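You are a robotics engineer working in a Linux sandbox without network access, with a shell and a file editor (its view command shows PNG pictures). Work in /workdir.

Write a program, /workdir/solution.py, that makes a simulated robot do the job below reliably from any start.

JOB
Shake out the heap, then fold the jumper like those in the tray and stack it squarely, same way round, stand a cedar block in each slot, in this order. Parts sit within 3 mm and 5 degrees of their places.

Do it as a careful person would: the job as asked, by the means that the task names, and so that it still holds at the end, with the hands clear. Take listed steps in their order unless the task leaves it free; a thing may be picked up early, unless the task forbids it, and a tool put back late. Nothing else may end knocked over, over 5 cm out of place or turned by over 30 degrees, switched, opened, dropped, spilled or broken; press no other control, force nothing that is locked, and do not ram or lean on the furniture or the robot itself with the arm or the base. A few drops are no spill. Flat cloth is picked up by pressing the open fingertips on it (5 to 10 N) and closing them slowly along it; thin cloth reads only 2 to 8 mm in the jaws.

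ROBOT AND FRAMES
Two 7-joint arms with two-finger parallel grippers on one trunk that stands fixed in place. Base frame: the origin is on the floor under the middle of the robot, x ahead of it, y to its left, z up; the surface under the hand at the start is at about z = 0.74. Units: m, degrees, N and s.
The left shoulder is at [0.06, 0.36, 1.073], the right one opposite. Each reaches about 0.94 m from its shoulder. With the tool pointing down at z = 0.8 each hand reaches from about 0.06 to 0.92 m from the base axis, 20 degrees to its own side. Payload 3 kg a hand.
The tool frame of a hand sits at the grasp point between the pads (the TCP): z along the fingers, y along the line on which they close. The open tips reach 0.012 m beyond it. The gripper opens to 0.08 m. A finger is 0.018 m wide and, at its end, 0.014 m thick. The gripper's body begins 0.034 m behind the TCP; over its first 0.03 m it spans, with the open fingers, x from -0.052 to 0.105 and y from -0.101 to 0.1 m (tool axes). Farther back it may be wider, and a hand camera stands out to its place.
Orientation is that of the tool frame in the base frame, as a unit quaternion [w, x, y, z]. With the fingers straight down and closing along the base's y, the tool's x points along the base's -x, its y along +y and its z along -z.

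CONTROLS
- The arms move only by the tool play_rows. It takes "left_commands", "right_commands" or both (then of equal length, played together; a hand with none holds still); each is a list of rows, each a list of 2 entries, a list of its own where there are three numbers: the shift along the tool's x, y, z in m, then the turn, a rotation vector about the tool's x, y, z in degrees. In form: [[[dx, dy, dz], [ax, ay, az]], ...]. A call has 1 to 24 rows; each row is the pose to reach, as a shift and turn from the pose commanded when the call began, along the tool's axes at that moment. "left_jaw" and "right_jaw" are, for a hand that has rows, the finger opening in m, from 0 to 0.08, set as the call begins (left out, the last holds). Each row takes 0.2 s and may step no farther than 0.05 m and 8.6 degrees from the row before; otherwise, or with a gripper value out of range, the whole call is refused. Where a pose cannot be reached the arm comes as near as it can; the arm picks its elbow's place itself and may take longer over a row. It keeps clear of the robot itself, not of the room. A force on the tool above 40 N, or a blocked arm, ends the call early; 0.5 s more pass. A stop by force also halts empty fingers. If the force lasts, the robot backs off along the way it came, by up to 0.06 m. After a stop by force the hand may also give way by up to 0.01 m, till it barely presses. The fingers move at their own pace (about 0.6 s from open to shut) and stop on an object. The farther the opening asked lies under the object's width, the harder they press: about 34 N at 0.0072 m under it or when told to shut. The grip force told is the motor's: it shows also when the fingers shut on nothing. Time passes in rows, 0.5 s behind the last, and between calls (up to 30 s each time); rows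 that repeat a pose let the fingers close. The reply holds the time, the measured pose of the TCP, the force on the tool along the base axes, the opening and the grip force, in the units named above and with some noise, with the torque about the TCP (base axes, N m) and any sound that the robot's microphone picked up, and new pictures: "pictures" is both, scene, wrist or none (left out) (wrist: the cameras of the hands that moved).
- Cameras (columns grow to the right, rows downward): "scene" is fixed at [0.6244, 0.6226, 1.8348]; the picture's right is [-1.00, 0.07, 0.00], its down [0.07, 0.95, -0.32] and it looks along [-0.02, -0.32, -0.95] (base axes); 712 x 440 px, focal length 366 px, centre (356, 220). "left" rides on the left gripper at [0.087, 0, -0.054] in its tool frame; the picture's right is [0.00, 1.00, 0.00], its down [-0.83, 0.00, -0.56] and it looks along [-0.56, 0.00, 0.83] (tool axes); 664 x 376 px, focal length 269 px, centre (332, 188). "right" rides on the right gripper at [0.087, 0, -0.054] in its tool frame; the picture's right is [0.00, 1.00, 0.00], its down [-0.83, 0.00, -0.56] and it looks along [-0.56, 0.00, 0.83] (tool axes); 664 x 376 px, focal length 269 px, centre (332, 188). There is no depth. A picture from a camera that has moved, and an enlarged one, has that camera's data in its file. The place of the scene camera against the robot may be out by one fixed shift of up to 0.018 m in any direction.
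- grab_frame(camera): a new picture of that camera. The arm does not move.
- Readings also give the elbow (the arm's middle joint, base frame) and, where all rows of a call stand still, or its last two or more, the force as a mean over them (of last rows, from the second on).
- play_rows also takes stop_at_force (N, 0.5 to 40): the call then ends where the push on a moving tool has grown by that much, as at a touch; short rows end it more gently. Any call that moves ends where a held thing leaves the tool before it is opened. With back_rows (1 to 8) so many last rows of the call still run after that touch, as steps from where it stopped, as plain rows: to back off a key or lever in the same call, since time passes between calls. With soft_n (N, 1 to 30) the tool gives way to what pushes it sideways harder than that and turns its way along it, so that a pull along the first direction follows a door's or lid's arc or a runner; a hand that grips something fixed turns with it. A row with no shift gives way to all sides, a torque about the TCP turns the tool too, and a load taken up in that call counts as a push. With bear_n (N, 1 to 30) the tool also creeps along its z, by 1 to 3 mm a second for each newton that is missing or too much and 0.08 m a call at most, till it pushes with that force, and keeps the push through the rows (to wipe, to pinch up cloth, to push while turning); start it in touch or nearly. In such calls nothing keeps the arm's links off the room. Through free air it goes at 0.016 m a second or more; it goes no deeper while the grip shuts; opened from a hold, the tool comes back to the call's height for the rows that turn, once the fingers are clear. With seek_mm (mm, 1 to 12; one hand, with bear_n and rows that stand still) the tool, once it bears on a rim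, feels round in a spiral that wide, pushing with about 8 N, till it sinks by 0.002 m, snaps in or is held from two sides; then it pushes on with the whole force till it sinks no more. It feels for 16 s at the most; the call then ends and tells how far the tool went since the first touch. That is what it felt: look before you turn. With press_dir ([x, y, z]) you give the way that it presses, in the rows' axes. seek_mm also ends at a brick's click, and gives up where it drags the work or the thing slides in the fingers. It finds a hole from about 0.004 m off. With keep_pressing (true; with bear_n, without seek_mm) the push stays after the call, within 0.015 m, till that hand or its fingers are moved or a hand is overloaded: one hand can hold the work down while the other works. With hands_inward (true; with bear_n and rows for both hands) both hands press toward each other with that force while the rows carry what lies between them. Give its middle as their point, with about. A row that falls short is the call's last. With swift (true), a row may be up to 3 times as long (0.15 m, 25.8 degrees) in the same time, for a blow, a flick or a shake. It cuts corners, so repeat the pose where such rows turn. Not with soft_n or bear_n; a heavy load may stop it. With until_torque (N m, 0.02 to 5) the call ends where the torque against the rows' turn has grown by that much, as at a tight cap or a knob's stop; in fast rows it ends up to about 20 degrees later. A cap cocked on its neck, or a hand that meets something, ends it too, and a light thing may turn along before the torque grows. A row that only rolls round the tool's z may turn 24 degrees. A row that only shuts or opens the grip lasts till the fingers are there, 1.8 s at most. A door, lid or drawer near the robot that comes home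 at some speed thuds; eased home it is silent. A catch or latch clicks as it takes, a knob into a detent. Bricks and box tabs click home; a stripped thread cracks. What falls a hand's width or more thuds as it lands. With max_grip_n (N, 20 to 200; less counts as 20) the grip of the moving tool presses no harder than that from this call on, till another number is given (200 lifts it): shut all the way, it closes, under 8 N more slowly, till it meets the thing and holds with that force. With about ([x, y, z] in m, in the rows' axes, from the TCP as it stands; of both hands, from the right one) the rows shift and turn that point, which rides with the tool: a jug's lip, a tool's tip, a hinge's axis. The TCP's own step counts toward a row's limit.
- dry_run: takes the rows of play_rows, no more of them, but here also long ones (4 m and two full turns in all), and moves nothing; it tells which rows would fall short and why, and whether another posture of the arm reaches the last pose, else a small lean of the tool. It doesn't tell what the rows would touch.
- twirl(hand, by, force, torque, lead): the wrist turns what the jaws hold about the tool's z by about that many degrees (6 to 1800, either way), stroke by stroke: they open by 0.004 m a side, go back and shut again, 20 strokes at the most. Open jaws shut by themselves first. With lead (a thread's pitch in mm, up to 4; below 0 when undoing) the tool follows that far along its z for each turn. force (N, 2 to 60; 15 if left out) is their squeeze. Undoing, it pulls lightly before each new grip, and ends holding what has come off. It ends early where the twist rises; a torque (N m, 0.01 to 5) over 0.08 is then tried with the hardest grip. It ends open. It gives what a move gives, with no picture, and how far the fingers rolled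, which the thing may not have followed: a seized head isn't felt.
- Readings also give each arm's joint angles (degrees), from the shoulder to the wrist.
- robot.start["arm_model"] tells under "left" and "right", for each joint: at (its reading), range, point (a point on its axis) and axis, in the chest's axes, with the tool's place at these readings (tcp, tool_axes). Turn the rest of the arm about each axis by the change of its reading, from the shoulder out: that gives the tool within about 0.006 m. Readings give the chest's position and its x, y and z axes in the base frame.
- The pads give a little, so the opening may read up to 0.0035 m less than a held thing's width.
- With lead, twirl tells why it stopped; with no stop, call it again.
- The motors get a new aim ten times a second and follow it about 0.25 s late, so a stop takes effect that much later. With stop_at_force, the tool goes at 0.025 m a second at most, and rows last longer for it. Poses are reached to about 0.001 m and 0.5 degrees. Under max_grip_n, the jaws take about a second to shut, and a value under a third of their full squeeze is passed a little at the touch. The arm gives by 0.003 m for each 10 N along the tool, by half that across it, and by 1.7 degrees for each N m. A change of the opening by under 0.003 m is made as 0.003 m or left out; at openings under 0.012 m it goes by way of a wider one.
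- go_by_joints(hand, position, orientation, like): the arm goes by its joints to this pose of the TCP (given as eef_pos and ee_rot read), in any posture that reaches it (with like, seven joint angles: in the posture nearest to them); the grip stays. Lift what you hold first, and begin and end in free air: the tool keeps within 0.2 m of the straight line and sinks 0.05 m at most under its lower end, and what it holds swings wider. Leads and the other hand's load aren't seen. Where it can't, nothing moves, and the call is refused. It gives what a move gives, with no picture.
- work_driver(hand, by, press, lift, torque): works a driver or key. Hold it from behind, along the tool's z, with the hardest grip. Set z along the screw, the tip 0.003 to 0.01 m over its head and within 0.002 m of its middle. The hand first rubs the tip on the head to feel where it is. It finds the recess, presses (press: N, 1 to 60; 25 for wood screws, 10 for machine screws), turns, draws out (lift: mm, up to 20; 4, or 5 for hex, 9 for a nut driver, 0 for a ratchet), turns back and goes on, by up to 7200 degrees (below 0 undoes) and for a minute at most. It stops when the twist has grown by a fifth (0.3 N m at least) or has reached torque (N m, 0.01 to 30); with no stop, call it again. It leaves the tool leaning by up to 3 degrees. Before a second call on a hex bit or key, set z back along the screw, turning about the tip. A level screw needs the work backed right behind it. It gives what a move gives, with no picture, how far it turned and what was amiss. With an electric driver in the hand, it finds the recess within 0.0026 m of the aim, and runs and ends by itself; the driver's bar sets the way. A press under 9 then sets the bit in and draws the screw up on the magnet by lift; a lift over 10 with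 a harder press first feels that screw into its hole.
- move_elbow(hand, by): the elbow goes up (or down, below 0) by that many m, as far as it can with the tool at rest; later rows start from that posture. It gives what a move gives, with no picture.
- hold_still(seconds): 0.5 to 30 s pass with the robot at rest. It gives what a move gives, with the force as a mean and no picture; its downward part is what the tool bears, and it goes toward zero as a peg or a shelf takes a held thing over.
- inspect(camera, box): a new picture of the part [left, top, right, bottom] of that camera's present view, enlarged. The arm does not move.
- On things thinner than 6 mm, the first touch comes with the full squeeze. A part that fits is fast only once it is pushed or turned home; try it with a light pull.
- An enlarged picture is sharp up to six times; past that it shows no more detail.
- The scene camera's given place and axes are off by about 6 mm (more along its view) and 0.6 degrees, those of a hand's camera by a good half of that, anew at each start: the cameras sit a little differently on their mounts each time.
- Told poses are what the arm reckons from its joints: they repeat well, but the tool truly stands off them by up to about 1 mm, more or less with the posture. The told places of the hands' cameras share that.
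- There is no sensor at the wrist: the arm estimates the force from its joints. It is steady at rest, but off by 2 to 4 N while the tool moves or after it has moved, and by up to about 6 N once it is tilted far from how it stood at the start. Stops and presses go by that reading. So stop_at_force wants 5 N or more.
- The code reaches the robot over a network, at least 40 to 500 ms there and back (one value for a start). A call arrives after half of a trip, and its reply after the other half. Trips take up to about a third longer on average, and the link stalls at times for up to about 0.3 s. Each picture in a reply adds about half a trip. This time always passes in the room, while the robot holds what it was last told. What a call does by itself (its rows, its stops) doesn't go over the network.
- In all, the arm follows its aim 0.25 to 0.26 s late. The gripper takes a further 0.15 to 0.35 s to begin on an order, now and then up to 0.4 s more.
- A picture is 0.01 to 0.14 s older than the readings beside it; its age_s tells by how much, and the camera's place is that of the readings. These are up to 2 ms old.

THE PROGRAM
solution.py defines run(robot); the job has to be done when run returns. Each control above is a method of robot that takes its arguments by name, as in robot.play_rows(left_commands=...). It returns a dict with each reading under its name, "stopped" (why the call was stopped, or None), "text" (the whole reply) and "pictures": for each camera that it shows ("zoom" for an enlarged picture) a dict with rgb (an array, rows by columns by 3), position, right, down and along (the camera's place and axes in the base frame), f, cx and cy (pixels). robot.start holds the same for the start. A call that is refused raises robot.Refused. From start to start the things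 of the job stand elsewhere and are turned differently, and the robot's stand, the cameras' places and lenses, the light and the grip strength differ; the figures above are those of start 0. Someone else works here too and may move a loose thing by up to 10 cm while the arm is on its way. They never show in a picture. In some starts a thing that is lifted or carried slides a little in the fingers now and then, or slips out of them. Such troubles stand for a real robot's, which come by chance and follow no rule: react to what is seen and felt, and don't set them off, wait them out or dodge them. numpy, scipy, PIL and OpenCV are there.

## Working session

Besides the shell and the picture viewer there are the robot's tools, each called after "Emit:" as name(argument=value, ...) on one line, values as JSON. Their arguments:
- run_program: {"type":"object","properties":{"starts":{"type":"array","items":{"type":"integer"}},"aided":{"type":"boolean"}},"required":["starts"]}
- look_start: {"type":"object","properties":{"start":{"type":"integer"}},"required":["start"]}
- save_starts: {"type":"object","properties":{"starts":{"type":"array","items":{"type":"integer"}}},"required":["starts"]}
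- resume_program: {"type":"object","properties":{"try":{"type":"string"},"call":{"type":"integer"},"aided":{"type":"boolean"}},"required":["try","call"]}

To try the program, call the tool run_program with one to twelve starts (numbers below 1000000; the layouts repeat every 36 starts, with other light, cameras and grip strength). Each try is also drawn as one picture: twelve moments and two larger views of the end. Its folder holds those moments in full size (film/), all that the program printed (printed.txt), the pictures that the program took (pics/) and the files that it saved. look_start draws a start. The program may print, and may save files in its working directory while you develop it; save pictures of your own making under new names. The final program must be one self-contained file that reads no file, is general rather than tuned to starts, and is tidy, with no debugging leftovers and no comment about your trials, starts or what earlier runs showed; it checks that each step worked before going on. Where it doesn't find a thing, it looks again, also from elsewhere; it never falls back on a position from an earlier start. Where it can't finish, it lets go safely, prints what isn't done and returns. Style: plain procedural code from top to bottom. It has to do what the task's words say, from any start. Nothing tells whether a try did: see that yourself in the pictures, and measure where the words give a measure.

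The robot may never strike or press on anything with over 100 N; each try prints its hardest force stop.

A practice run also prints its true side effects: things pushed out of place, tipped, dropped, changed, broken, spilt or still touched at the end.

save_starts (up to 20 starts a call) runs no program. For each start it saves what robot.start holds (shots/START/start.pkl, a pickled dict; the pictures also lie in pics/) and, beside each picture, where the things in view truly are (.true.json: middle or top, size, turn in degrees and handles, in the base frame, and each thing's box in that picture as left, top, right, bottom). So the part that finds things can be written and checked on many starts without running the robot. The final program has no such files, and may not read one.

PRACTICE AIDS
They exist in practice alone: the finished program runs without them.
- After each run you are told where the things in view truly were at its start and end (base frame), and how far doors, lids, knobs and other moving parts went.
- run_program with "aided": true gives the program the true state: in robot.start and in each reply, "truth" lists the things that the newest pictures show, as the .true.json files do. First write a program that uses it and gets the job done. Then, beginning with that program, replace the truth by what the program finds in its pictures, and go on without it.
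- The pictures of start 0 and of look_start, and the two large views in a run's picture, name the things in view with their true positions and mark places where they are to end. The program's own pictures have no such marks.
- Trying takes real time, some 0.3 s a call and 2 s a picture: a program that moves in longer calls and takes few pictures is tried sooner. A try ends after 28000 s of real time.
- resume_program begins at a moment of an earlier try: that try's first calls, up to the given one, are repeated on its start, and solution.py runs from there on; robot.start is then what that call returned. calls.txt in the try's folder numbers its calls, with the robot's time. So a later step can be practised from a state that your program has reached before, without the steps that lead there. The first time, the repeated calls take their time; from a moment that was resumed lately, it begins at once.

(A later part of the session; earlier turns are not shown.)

View /workdir/view/a.png

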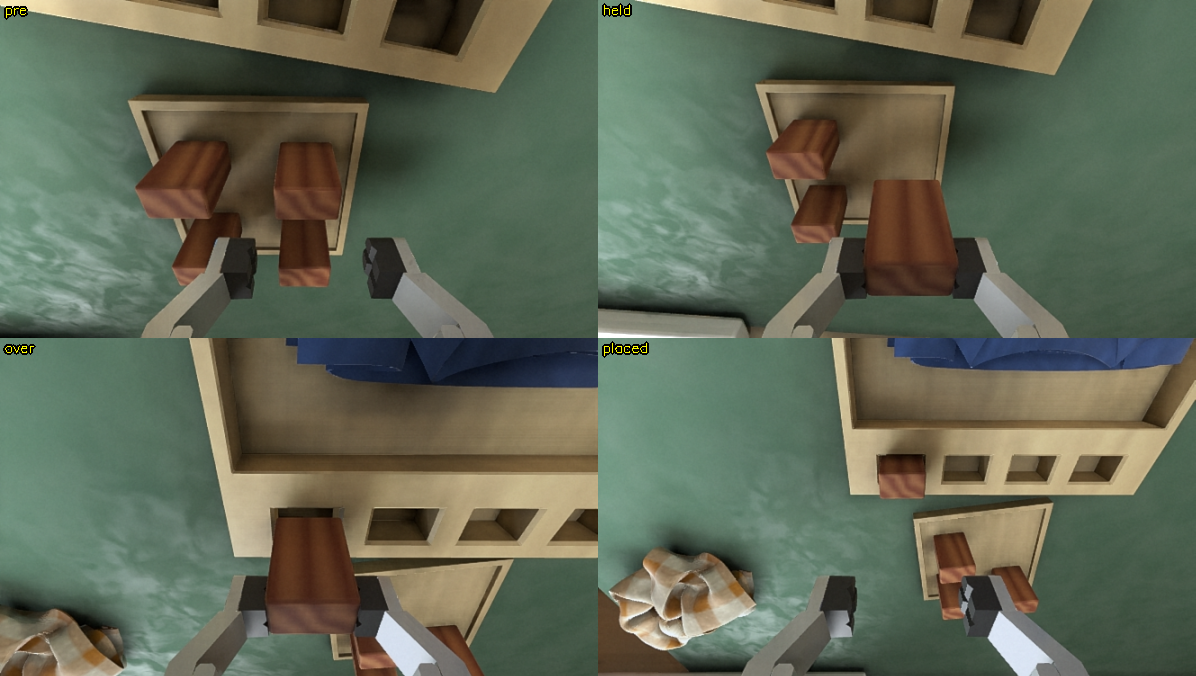

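```bash
cd /workdir; ls; ls src dev runs | head -120; wc -l src/*.py dev/*.py
```

```text
dev
pics
runs
shots
solution.py
src
start0
tmp
view
dev:
build.py
exp3.py
exp4.py
exp5.py
exp_common.py
fake.py
lib0.py
mont.py
snaps.py
tr.sh
vis.py

runs:
003_start3
004_start3
005_start2
005_start3
005_start7
005_start8
006_start10
006_start14
006_start2
006_start20
006_start27
006_start3
006_start31
006_start35
006_start4
006_start6
006_start8
006_start9
007_start18
007_start30
007_start8
007_start9
008_start12
008_start13
008_start15
008_start2
008_start34
008_start4
009_start13
009_start15
009_start2
009_start34
009_start4

src:
core.py
tray.py
  317 src/core.py
   81 src/tray.py
   11 dev/build.py
  187 dev/exp3.py
   33 dev/exp4.py
   22 dev/exp5.py
   28 dev/exp_common.py
   29 dev/fake.py
   67 dev/lib0.py
   14 dev/mont.py
   13 dev/snaps.py
   20 dev/vis.py
  822 total
```

```bash
cd /workdir; cat src/core.py
```

```text
import cv2
import numpy as np
from scipy import ndimage
from scipy.optimize import least_squares, minimize
from scipy.spatial.transform import Rotation

HANDS = ("left", "right")
SIDE = {"left": 1.0, "right": -1.0}
OTHER = {"left": "right", "right": "left"}
SHOULDER = {"left": np.array([0.06, 0.36, 1.073]), "right": np.array([0.06, -0.36, 1.073])}
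ARM_SPAN = (0.235, 0.697)               # shoulder to wrist: nearly folded, nearly straight
TABLE = 0.74
TOUCH = TABLE + 0.012                   # the TCP with the fingertips on the table
CAMERA_ON_HAND = np.array([0.087, 0.0, -0.054])
HAND_BODY = np.array([[x, y, -0.034] for x in (-0.052, 0.105) for y in (-0.05, 0.05)])
FINGERS_DOWN = Rotation.from_matrix(np.diag([-1.0, 1.0, -1.0]))

STATE = {}                              # the robot, its last reply and what has been measured


class Trouble(Exception):
    """A step did not work."""


# ---------------------------------------------------------------- poses
# A pose is [x, y, z, yaw, lean x, lean y]. Yaw is the way the hand's camera faces; the jaws
# close across it. The lean points where the fingers point, its length is the tilt in degrees.

def unit(v):
    v = np.asarray(v, float)
    return v / np.maximum(np.linalg.norm(v, axis=-1, keepdims=True), 1e-9)


def heading(degrees):
    return np.array([np.cos(np.radians(degrees)), np.sin(np.radians(degrees))])


def bearing(v):
    return float(np.degrees(np.arctan2(v[1], v[0])))


def across(v):
    return np.array([-v[1], v[0]])


def wrap(angle, period=360.0):
    return (angle + period / 2) % period - period / 2


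def make_pose(xy, z, yaw=0.0, lean=(0.0, 0.0)):
    return np.array([xy[0], xy[1], z, yaw, lean[0], lean[1]], float)


def shifted(pose, dx=0.0, dy=0.0, dz=0.0):
    return pose + np.array([dx, dy, dz, 0.0, 0.0, 0.0])


def at_height(pose, z):
    return shifted(pose, dz=z - pose[2])


def rotation(poses):
    yaw, x, y = np.asarray(poses)[..., 3:].T
    lean = Rotation.from_rotvec(np.array([y, -x, 0 * x]).T, degrees=True)
    return lean * Rotation.from_rotvec(np.array([0 * x, 0 * x, yaw]).T, degrees=True) * FINGERS_DOWN


def reading(hand, name):
    return np.array(STATE["reply"][hand + "_" + name], float)


def tool_turn(hand):
    return Rotation.from_quat(np.roll(reading(hand, "ee_rot"), -1))


def pose_of(hand):
    axes = tool_turn(hand).as_matrix()
    lean = unit(axes[:2, 2]) * np.degrees(np.arccos(np.clip(-axes[2, 2], -1, 1)))
    upright = Rotation.from_rotvec([-lean[1], lean[0], 0.0], degrees=True).as_matrix() @ axes
    last = STATE["yaw"][hand]
    position = reading(hand, "eef_pos")
    return make_pose(position, position[2], last + wrap(bearing(-upright[:2, 0]) - last), lean)


def stretch(hand, poses):
    """How far the wrist is from the shoulder with the tool at these poses."""
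    tilt = np.radians(np.linalg.norm(poses[..., 4:], axis=-1, keepdims=True))
    fingers = np.concatenate([unit(poses[..., 4:]) * np.sin(tilt), -np.cos(tilt)], -1)
    flange = poses[..., :3] - 0.207 * fingers - SHOULDER[hand]
    along = (flange * fingers).sum(-1)
    return np.hypot(along, np.linalg.norm(flange - along[..., None] * fingers, axis=-1) - 0.088)


def overreach(hand, poses):
    """How far these poses lie outside of what the arm can reach."""
    span = stretch(hand, np.asarray(poses))
    return np.maximum(np.maximum(span - ARM_SPAN[1], ARM_SPAN[0] - span), 0.0)


def within_reach(hand, poses, way=None):
    """The poses, leaned out or in (or along a given way) as far as the arm needs."""
    flat = np.atleast_2d(poses)
    outward = unit(flat[:, :2] - SHOULDER[hand][:2])
    way = outward if way is None else unit(way) * np.sign(outward @ way + 1e-9)[:, None]
    way = way * np.where(stretch(hand, flat) < ARM_SPAN[0], -1.0, 1.0)[:, None]
    tilts = np.arange(0.0, 80.0, 0.5)
    tried = np.repeat(flat[:, None], len(tilts), 1)
    tried[..., 4:] += way[:, None] * tilts[:, None]
    best = np.argmin(overreach(hand, tried) + 1e-4 * tilts, axis=1)
    return tried[np.arange(len(flat)), best].reshape(np.shape(poses))


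def body_height(pose):
    """The height of the lowest corner of the gripper's body."""
    return pose[2] + rotation(pose).apply(HAND_BODY)[:, 2].min()


def wrist_room(hand, xy, yaw):
    """Degrees left before the wrist's last joint meets its stop."""
    middle = bearing(np.asarray(xy[:2]) - SHOULDER[hand][:2]) - 45.0 * SIDE[hand]
    return 164.0 - abs(yaw - middle)


def jaw_yaws(hand, xy, closing, near=0.0):
    """The yaws at which the jaws close along this line, the nearest to a preferred yaw first."""
    options = [wrap(bearing(closing) - 90.0, 180.0) + 180.0 * k for k in (-1, 0, 1)]
    return sorted((y for y in options if wrist_room(hand, xy, y) > 20), key=lambda y: abs(y - near))


def tool_at(hand, angles):
    """The place and the axes of the tool at these joint angles."""
    model = STATE["robot"].start["arm_model"][hand]
    place, axes = np.array(model["tcp"]), np.array(model["tool_axes"]).T
    turns = np.array(model["axis"]) * (np.asarray(angles) - model["at"])[:, None]
    for point, turn in zip(model["point"][::-1], Rotation.from_rotvec(turns, degrees=True).as_matrix()[::-1]):
        place, axes = point + turn @ (place - point), turn @ axes
    return place + [0.0, 0.0, SHOULDER[hand][2]], axes


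def easy_posture(hand, pose):
    """Joint angles for this pose with the elbow up and in one plane with the fingers."""
    facing = bearing(pose[:2] - SHOULDER[hand][:2])
    guess = np.array([-SIDE[hand] * facing, 20, 0, 110, 0, 45, SIDE[hand] * (pose[3] - facing)])
    wanted = rotation(pose).as_matrix()

    def misfit(angles):
        place, axes = tool_at(hand, angles)
        return np.r_[1000 * (place - pose[:3]), 100 * (axes - wanted).ravel(),
                     0.1 * angles[4], 0.05 * angles[2], 0.002 * (angles - guess)]

    return least_squares(misfit, guess, method="lm", max_nfev=200).x


# ---------------------------------------------------------------- moving

def take(reply):
    STATE["reply"] = reply
    return reply


def play(paths, jaw=None, **options):
    """One call: a list of poses for each hand, one a row; None keeps the hand where it is."""
    for hand, path in paths.items():
        origin, back = reading(hand, "eef_pos"), tool_turn(hand).inv()
        options[hand + "_commands"] = [
            [[0.0] * 3, [0.0] * 3] if pose is None else
            [back.apply(pose[:3] - origin).tolist(),
             (back * rotation(pose)).as_rotvec(degrees=True).tolist()] for pose in path]
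        if jaw and hand in jaw:
            options[hand + "_jaw"] = float(jaw[hand])
    reply = take(STATE["robot"].play_rows(**options))
    for hand in paths:
        STATE["yaw"][hand] = unwound_yaw(hand)
    trace(paths, options)  # dev
    return reply


def unwound_yaw(hand):
    """The hand's yaw, counted on the turn that the wrist is on."""
    STATE["yaw"][hand] = bearing(reading(hand, "eef_pos") - SHOULDER[hand]) - 45.0 * SIDE[hand]
    return pose_of(hand)[3]


def between(poses, places):
    return np.stack([np.interp(places, np.arange(len(poses)), column) for column in poses.T], -1)


def plan(goals, step):
    """Evenly paced rows through each hand's poses, and for each row how many it has passed."""
    legs = max(len(poses) for poses in goals.values())
    fine = np.linspace(0, legs, 30 * legs + 1)
    ways = {hand: within_reach(hand, between(np.array([pose_of(hand)] + list(poses)), fine))
            for hand, poses in goals.items()}
    cost = np.full(len(fine) - 1, 1e-6)
    for hand, way in ways.items():
        way[0] = pose_of(hand)
        turns = rotation(way)
        cost = np.maximum(cost, np.linalg.norm(np.diff(way[:, :3], axis=0), axis=1) / step)
        cost = np.maximum(cost, np.degrees((turns[:-1].inv() * turns[1:]).magnitude()) / 7.6)
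    total = np.r_[0.0, np.cumsum(cost)]
    marks = np.linspace(0, total[-1], int(np.ceil(total[-1])) + 1)[1:]
    places = np.interp(marks, total, np.arange(len(total)))
    return {hand: between(way, places) for hand, way in ways.items()}, (places / 30).astype(int)


def arrived(hand, pose):
    turn = np.degrees((tool_turn(hand).inv() * rotation(pose)).magnitude())
    return np.linalg.norm(reading(hand, "eef_pos") - pose[:3]) < 0.007 and turn < 4.0


def move(goals, step=0.045, hold=0, jaw=None, **options):
    """Takes each hand through its poses, in step with the other; a stop ends the move."""
    goals = {hand: list(np.atleast_2d(poses)) for hand, poses in goals.items()}
    setbacks = 0
    while True:
        paths, passed = plan(goals, step)
        last = len(passed) + hold <= 24
        count = len(passed) if last else min(24, (len(passed) + 1) // 2)
        part = {h: list(path[:count]) + [path[-1]] * (hold * last) for h, path in paths.items()}
        asked = {name: value for name, value in options.items() if last or name != "pictures"}
        reply = play(part, jaw, **asked)
        if reply["stopped"]:
            return reply
        if all(arrived(hand, path[-1]) for hand, path in part.items()):
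            if last:
                return reply
            done = passed[count - 1]
        else:
            setbacks += 1
            if setbacks > 3:
                raise Trouble("an arm cannot follow its way")
            gaps = sum(np.linalg.norm(paths[h][:count, :3] - pose_of(h)[:3], axis=1) for h in paths)
            done = passed[np.argmin(gaps)]
        goals = {hand: poses[min(done, len(poses) - 1):] for hand, poses in goals.items()}


def travel(hand, pose):
    """Takes a hand through free air to this pose, and its arm into an easy posture."""
    pose = within_reach(hand, pose)
    try:
        take(STATE["robot"].go_by_joints(
            hand=hand, position=pose[:3].tolist(), orientation=np.roll(rotation(pose).as_quat(), 1).tolist(),
            like=easy_posture(hand, pose).tolist()))
        STATE["yaw"][hand] = unwound_yaw(hand)
        trace({hand: []}, {"goal": np.round(pose, 3).tolist(), "like": np.round(easy_posture(hand, pose)).astype(int).tolist()})  # dev
    except STATE["robot"].Refused as refusal:
        log("refused", hand, pose, refusal)  # dev
        pass
    if not arrived(hand, pose):
        move({hand: pose})


def set_jaws(jaw, rows=1, **options):
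    return play({hand: [None] * rows for hand in jaw}, jaw, **options)


def arc(start, end, rise, count=10):
    """Poses on a bow from start to end."""
    angles = np.pi * np.arange(1, count + 1) / count
    shares = 0.5 * angles / np.pi + 0.25 * (1 - np.cos(angles))
    return [shifted(start + (end - start) * s, dz=rise * np.sin(a)) for s, a in zip(shares, angles)]


def rest_pose(hand):
    return make_pose((0.40, STATE["middle"] + 0.5 * SIDE[hand]), 1.1)


# ---------------------------------------------------------------- looking

def project(picture, points):
    d = np.asarray(points, float) - picture["position"]
    depth = np.maximum(d @ picture["along"], 1e-3)
    return np.stack([picture["cx"] + picture["f"] * (d @ picture["right"]) / depth,
                     picture["cy"] + picture["f"] * (d @ picture["down"]) / depth], -1)


def sample(picture, image, points):
    """What an image of this picture's size holds at these points in the room; 0 outside it."""
    uv = (project(picture, points) - 0.5).astype(np.float32)
    return cv2.remap(image, uv[..., 0], uv[..., 1], cv2.INTER_LINEAR)


def in_view(picture, points):
    """Whether these points show in a hand's picture, clear of its border and of the fingers."""
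    u, v = np.moveaxis(project(picture, points), -1, 0)
    height, width = picture["rgb"].shape[:2]
    return (u > 4) & (u < width - 4) & (v > 4) & (v < 0.67 * height)


def corrected(picture, mount):
    """The picture with its camera shifted (m) and turned (radians) on its mount."""
    axes = np.array([picture["right"], picture["down"], picture["along"]])
    right, down, along = Rotation.from_rotvec(mount[3:]).as_matrix().T @ axes
    return dict(picture, position=picture["position"] + mount[:3] @ axes, right=right, down=down, along=along)


def grid(centre, half, z, cell):
    xs = centre[0] + np.arange(-half[0], half[0], cell)
    ys = centre[1] + np.arange(-half[1], half[1], cell)
    x, y = np.meshgrid(xs, ys, indexing="ij")
    return np.stack([x, y, np.full_like(x, z)], -1)


def blueness(rgb):
    r, g, b = np.moveaxis(np.log(cv2.GaussianBlur(rgb.astype(np.float32), (0, 0), 0.8) + 3.0), -1, 0)
    return np.minimum(b - g, 0.5 * (b - r))


def view_pose(hand, xy, height, yaw=0.0):
    """A pose from which the hand's camera sees this place from above, clear of the fingers."""
    poses = []
    for pitch in range(-24, 40, 2):
        pose = make_pose((0, 0), 0, yaw, heading(yaw) * pitch)
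        back = heading(yaw) * height * np.tan(np.radians(pitch + 24))
        pose[:3] = np.r_[np.asarray(xy[:2]) - back, TABLE + height] - rotation(pose).apply(CAMERA_ON_HAND)
        poses.append(pose)
    return poses[np.argmin(overreach(hand, poses))]
```

```bash
cd /workdir; cat src/tray.py dev/exp_common.py dev/build.py dev/tr.sh dev/snaps.py
```

```text
# ---------------------------------------------------------------- the tray
# A place is [x, y, turn]. The tray's own x runs toward its slots.

TRAY_TOP = TABLE + 0.03
TRAY_HALF = np.array([0.16, 0.125])
SLOTS = np.array([[0.1357, 0.0535 * (k - 1.5)] for k in range(4)])
PILE_HALF = 0.092
PILE_TOP = TABLE + 0.059


def placed(place, points):
    """Points of a thing's own frame, in the room; a height stays as it is."""
    way = heading(place[2])
    points = np.array(points, float)
    points[..., :2] = place[:2] + points[..., :2] @ np.array([way, across(way)])
    return points


def own(place, points):
    """Points of the room, in a thing's own frame."""
    way = heading(place[2])
    return (np.asarray(points)[..., :2] - place[:2]) @ np.array([way, across(way)]).T


def rectangle_edge(centre, half, z, spacing):
    """Points along a level rectangle, short of its corners, and the outward normal at each."""
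    points, normals = [], []
    for normal in np.array([[1, 0], [0, 1], [-1, 0], [0, -1]]):
        reach = abs(across(normal)) @ half - 0.004
        for along in np.linspace(-reach, reach, int(2 * reach / spacing) + 2):
            points.append(np.r_[centre + normal * half + across(normal) * along, z])
            normals.append(np.r_[normal, 0.0])
    return np.array(points), np.array(normals)


def tray_edges():
    """The edges of the tray's bright top face, with normals that point off it."""
    holes = [rectangle_edge(slot, np.array([0.0116, 0.0176]), TRAY_TOP - 0.002, 0.005) for slot in SLOTS]
    holes.append(rectangle_edge((-0.025, 0.0), np.array([0.127, 0.1168]), TRAY_TOP, 0.012))
    parts = [rectangle_edge((0.0, 0.0), TRAY_HALF, TRAY_TOP, 0.008)] + [(p, -n) for p, n in holes]
    return np.concatenate([p for p, n in parts]), np.concatenate([n for p, n in parts])


def paleness(rgb):
    return cv2.GaussianBlur(np.log(rgb[..., 0].astype(np.float32) + 12.0), (0, 0), 0.6)


def find_edges(picture, image, points, normals, span):
    """Where the image falls most steeply along each normal: the pixel, its normal, the fall."""
    offsets = np.linspace(-span, span, 41)
    lines = points[:, None] + normals[:, None] * offsets[:, None]
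    fall = ndimage.gaussian_filter1d(-np.gradient(sample(picture, image, lines), axis=1), 1.0, axis=1)
    peak = np.argmax(fall, axis=1)
    weight = np.maximum(fall - 0.6 * fall.max(1, keepdims=True), 0) * (abs(np.arange(41) - peak[:, None]) < 6)
    found = points + normals * (weight @ offsets / (weight.sum(1) + 1e-9))[:, None]
    pixels = project(picture, found)
    tangents = project(picture, found + 0.001 * np.cross(normals, [0.0, 0.0, 1.0])) - pixels
    clear = in_view(picture, lines).all(1) & (abs(peak - 20) < 18)
    return pixels, unit(across(tangents.T).T), clear * fall.max(1) * 20 / span


def fit_tray(pictures, place, calibrate=False):
    """The tray's place, the camera's shift on its mount if asked, and how many edge points fit."""
    points, normals = tray_edges()
    images = [paleness(picture["rgb"]) for picture in pictures]
    scale = np.array([0.004] * 3 + [0.007] * 3) * (1.0 if calibrate else 1e-4)
    values = np.r_[place, np.zeros(6)]

    def misfit(values):
        errors = []
        for picture, (pixels, ways, fall) in zip(pictures, edges):
            model = project(corrected(picture, values[3:] * scale), placed(values, points))
            errors.append(((model - pixels) * ways).sum(1)[fall > 80.0])
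        return np.concatenate(errors + [0.5 * values[3:], 1e-3 * (values[:3] - place)])

    for span, tolerance in ((0.012, 3.0), (0.008, 1.5), (0.005, 0.7), (0.004, 0.4)):
        edges = [find_edges(corrected(picture, values[3:] * scale), image, placed(values, points),
                            placed([0, 0, values[2]], normals), span) for picture, image in zip(pictures, images)]
        values = least_squares(misfit, values, loss="cauchy", f_scale=tolerance,
                               x_scale=[0.003] * 2 + [1.0] * 7, max_nfev=12).x
    return values[:3], values[3:] * scale, int((abs(misfit(values)[:-9]) < 1.0).sum())
import time, json, pickle
STARTS=__STARTS__
def fmt(x):
    if isinstance(x,np.ndarray): return str(np.round(x,4).tolist())
    if isinstance(x,(float,np.floating)): return '%.4f'%x
    if isinstance(x,dict): return '{'+', '.join('%s: %s'%(k,fmt(v)) for k,v in x.items())+'}'
    if isinstance(x,(list,tuple)): return '['+', '.join(fmt(v) for v in x)+']'
    return str(x)
def log(*a):
    with open('log.txt','a') as f: f.write('%6.1f %s\n'%(STATE['reply']['t'],' '.join(fmt(x) for x in a)))
def which(robot):
    p=np.array(robot.start['left_eef_pos']+robot.start['right_eef_pos'])
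    return min(STARTS,key=lambda s:np.abs(np.array(STARTS[s])-p).sum())
def thing(name,r=None): return [t for t in (r or STATE['reply']).get('truth',[]) if t['name']==name]
def trace(paths,options):
    r=STATE['reply']; STATE['calls']=STATE.get('calls',0)+1
    short=[l for l in r['text'].split('\n') if 'out of reach' in l or 'sound' in l]
    import sys; f=sys._getframe(2); names=[]
    while f and len(names)<3: names.append(f.f_code.co_name); f=f.f_back
    with open('trace.txt','a') as o:
        o.write('%3d %6.1f %s n%d %s'%(STATE['calls'],r['t'],'<'.join(names),len(next(iter(paths.values()))),{k:v for k,v in options.items() if 'commands' not in k}))
        for h in paths: o.write(' | %s %s F%s w%.4f q%s'%(h[0],np.round(pose_of(h),3).tolist()[:3]+np.round(pose_of(h)[3:]).astype(int).tolist(),r[h+'_ft_force'],r[h+'_width'],np.round(r[h+'_joint angles']).astype(int).tolist()))
        o.write(' %s %s\n'%('STOP '+r['stopped'][:110] if r['stopped'] else '','SHORT %s'%short if short else ''))
def rep(tag):
    r=STATE['reply']; log(tag,r['stopped'],*[f"{h[0]}:{r[h+'_eef_pos']} F{r[h+'_ft_force']} w{r[h+'_width']}" for h in HANDS])
def snap(tag,pic,**more):
    k=STATE['snap']=STATE.get('snap',0)+1
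    pickle.dump(dict(more,tag=tag,pic=pic,truth=STATE['reply'].get('truth'),t=STATE['reply']['t']),open('snap%03d_%s.pkl'%(k,tag),'wb'))
import sys,pickle,json,re
ST={};TR={}
for s in range(36):
    d=pickle.load(open(f'/workdir/shots/{s}/start.pkl','rb')); ST[s]=d['left_eef_pos']+d['right_eef_pos']
    T={t['name']:t for c in ['scene','left','right'] for t in json.load(open(f'/workdir/shots/{s}/pics/000_{c}.true.json'))['things']}
    if 'woollens tray' in T: TR[s]=T['woollens tray']['centre'][:2]
    elif 'cedar block board' in T: c=T['cedar block board']['centre']; TR[s]=[round(c[0]-0.26,3),round(c[1]-0.01,3)]
final='--final' in sys.argv
t=''.join(open(f).read().rstrip()+'\n\n\n' for f in sys.argv[1:] if not f.startswith('--')).replace('__STARTS__',repr(ST)).replace('__TRAYS__',repr(TR))
if final: t=''.join(l for l in t.splitlines(True) if not l.rstrip().endswith('# dev'))
open('/workdir/solution.py','w').write(t.rstrip()+'\n'); compile(t,'s','exec')
#!/bin/bash
# compact trace: tr.sh dir [from] [to]
sed -E 's/<run<[a-z_<>]* / /; s/F\[[^]]*\] //g; s/\{.*\}//; s/, /,/g; s/hand out of reach,approached as far as the arm can: row [0-9]+//; s/ \(1 is at the shoulder\)//' $1/trace.txt | sed -n "${2:-1},${3:-999}p" | cut -c1-${4:-260}
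import sys,pickle,glob,os; sys.path.insert(0,'/workdir/dev')
from vis import *; from mont import mont
def snaps(d,tags=None):
    L=[pickle.load(open(f,'rb')) for f in sorted(glob.glob(d+'/**/snap*.pkl',recursive=True))]
    return [s for s in L if tags is None or s['tag'] in tags]
def bright(im,t=110):
    m=im[...,0].astype(int)-im[...,1]>8
    v=np.percentile(im[...,0][m],70) if m.sum()>200 else 150
    return np.clip(im*(t*1.5/v),0,255).astype(np.uint8)
def top(s,hx,hy,res=0.0016,c=None,z=0.745,grid=0.05):
    if c is None:
        j=[t for t in s['truth'] if t['name']=='blue jumper']; c=j[0]['centre']
    return bright(ortho(s['pic'],c[0]-hx,c[0]+hx,c[1]-hy,c[1]+hy,z,res,grid))
```

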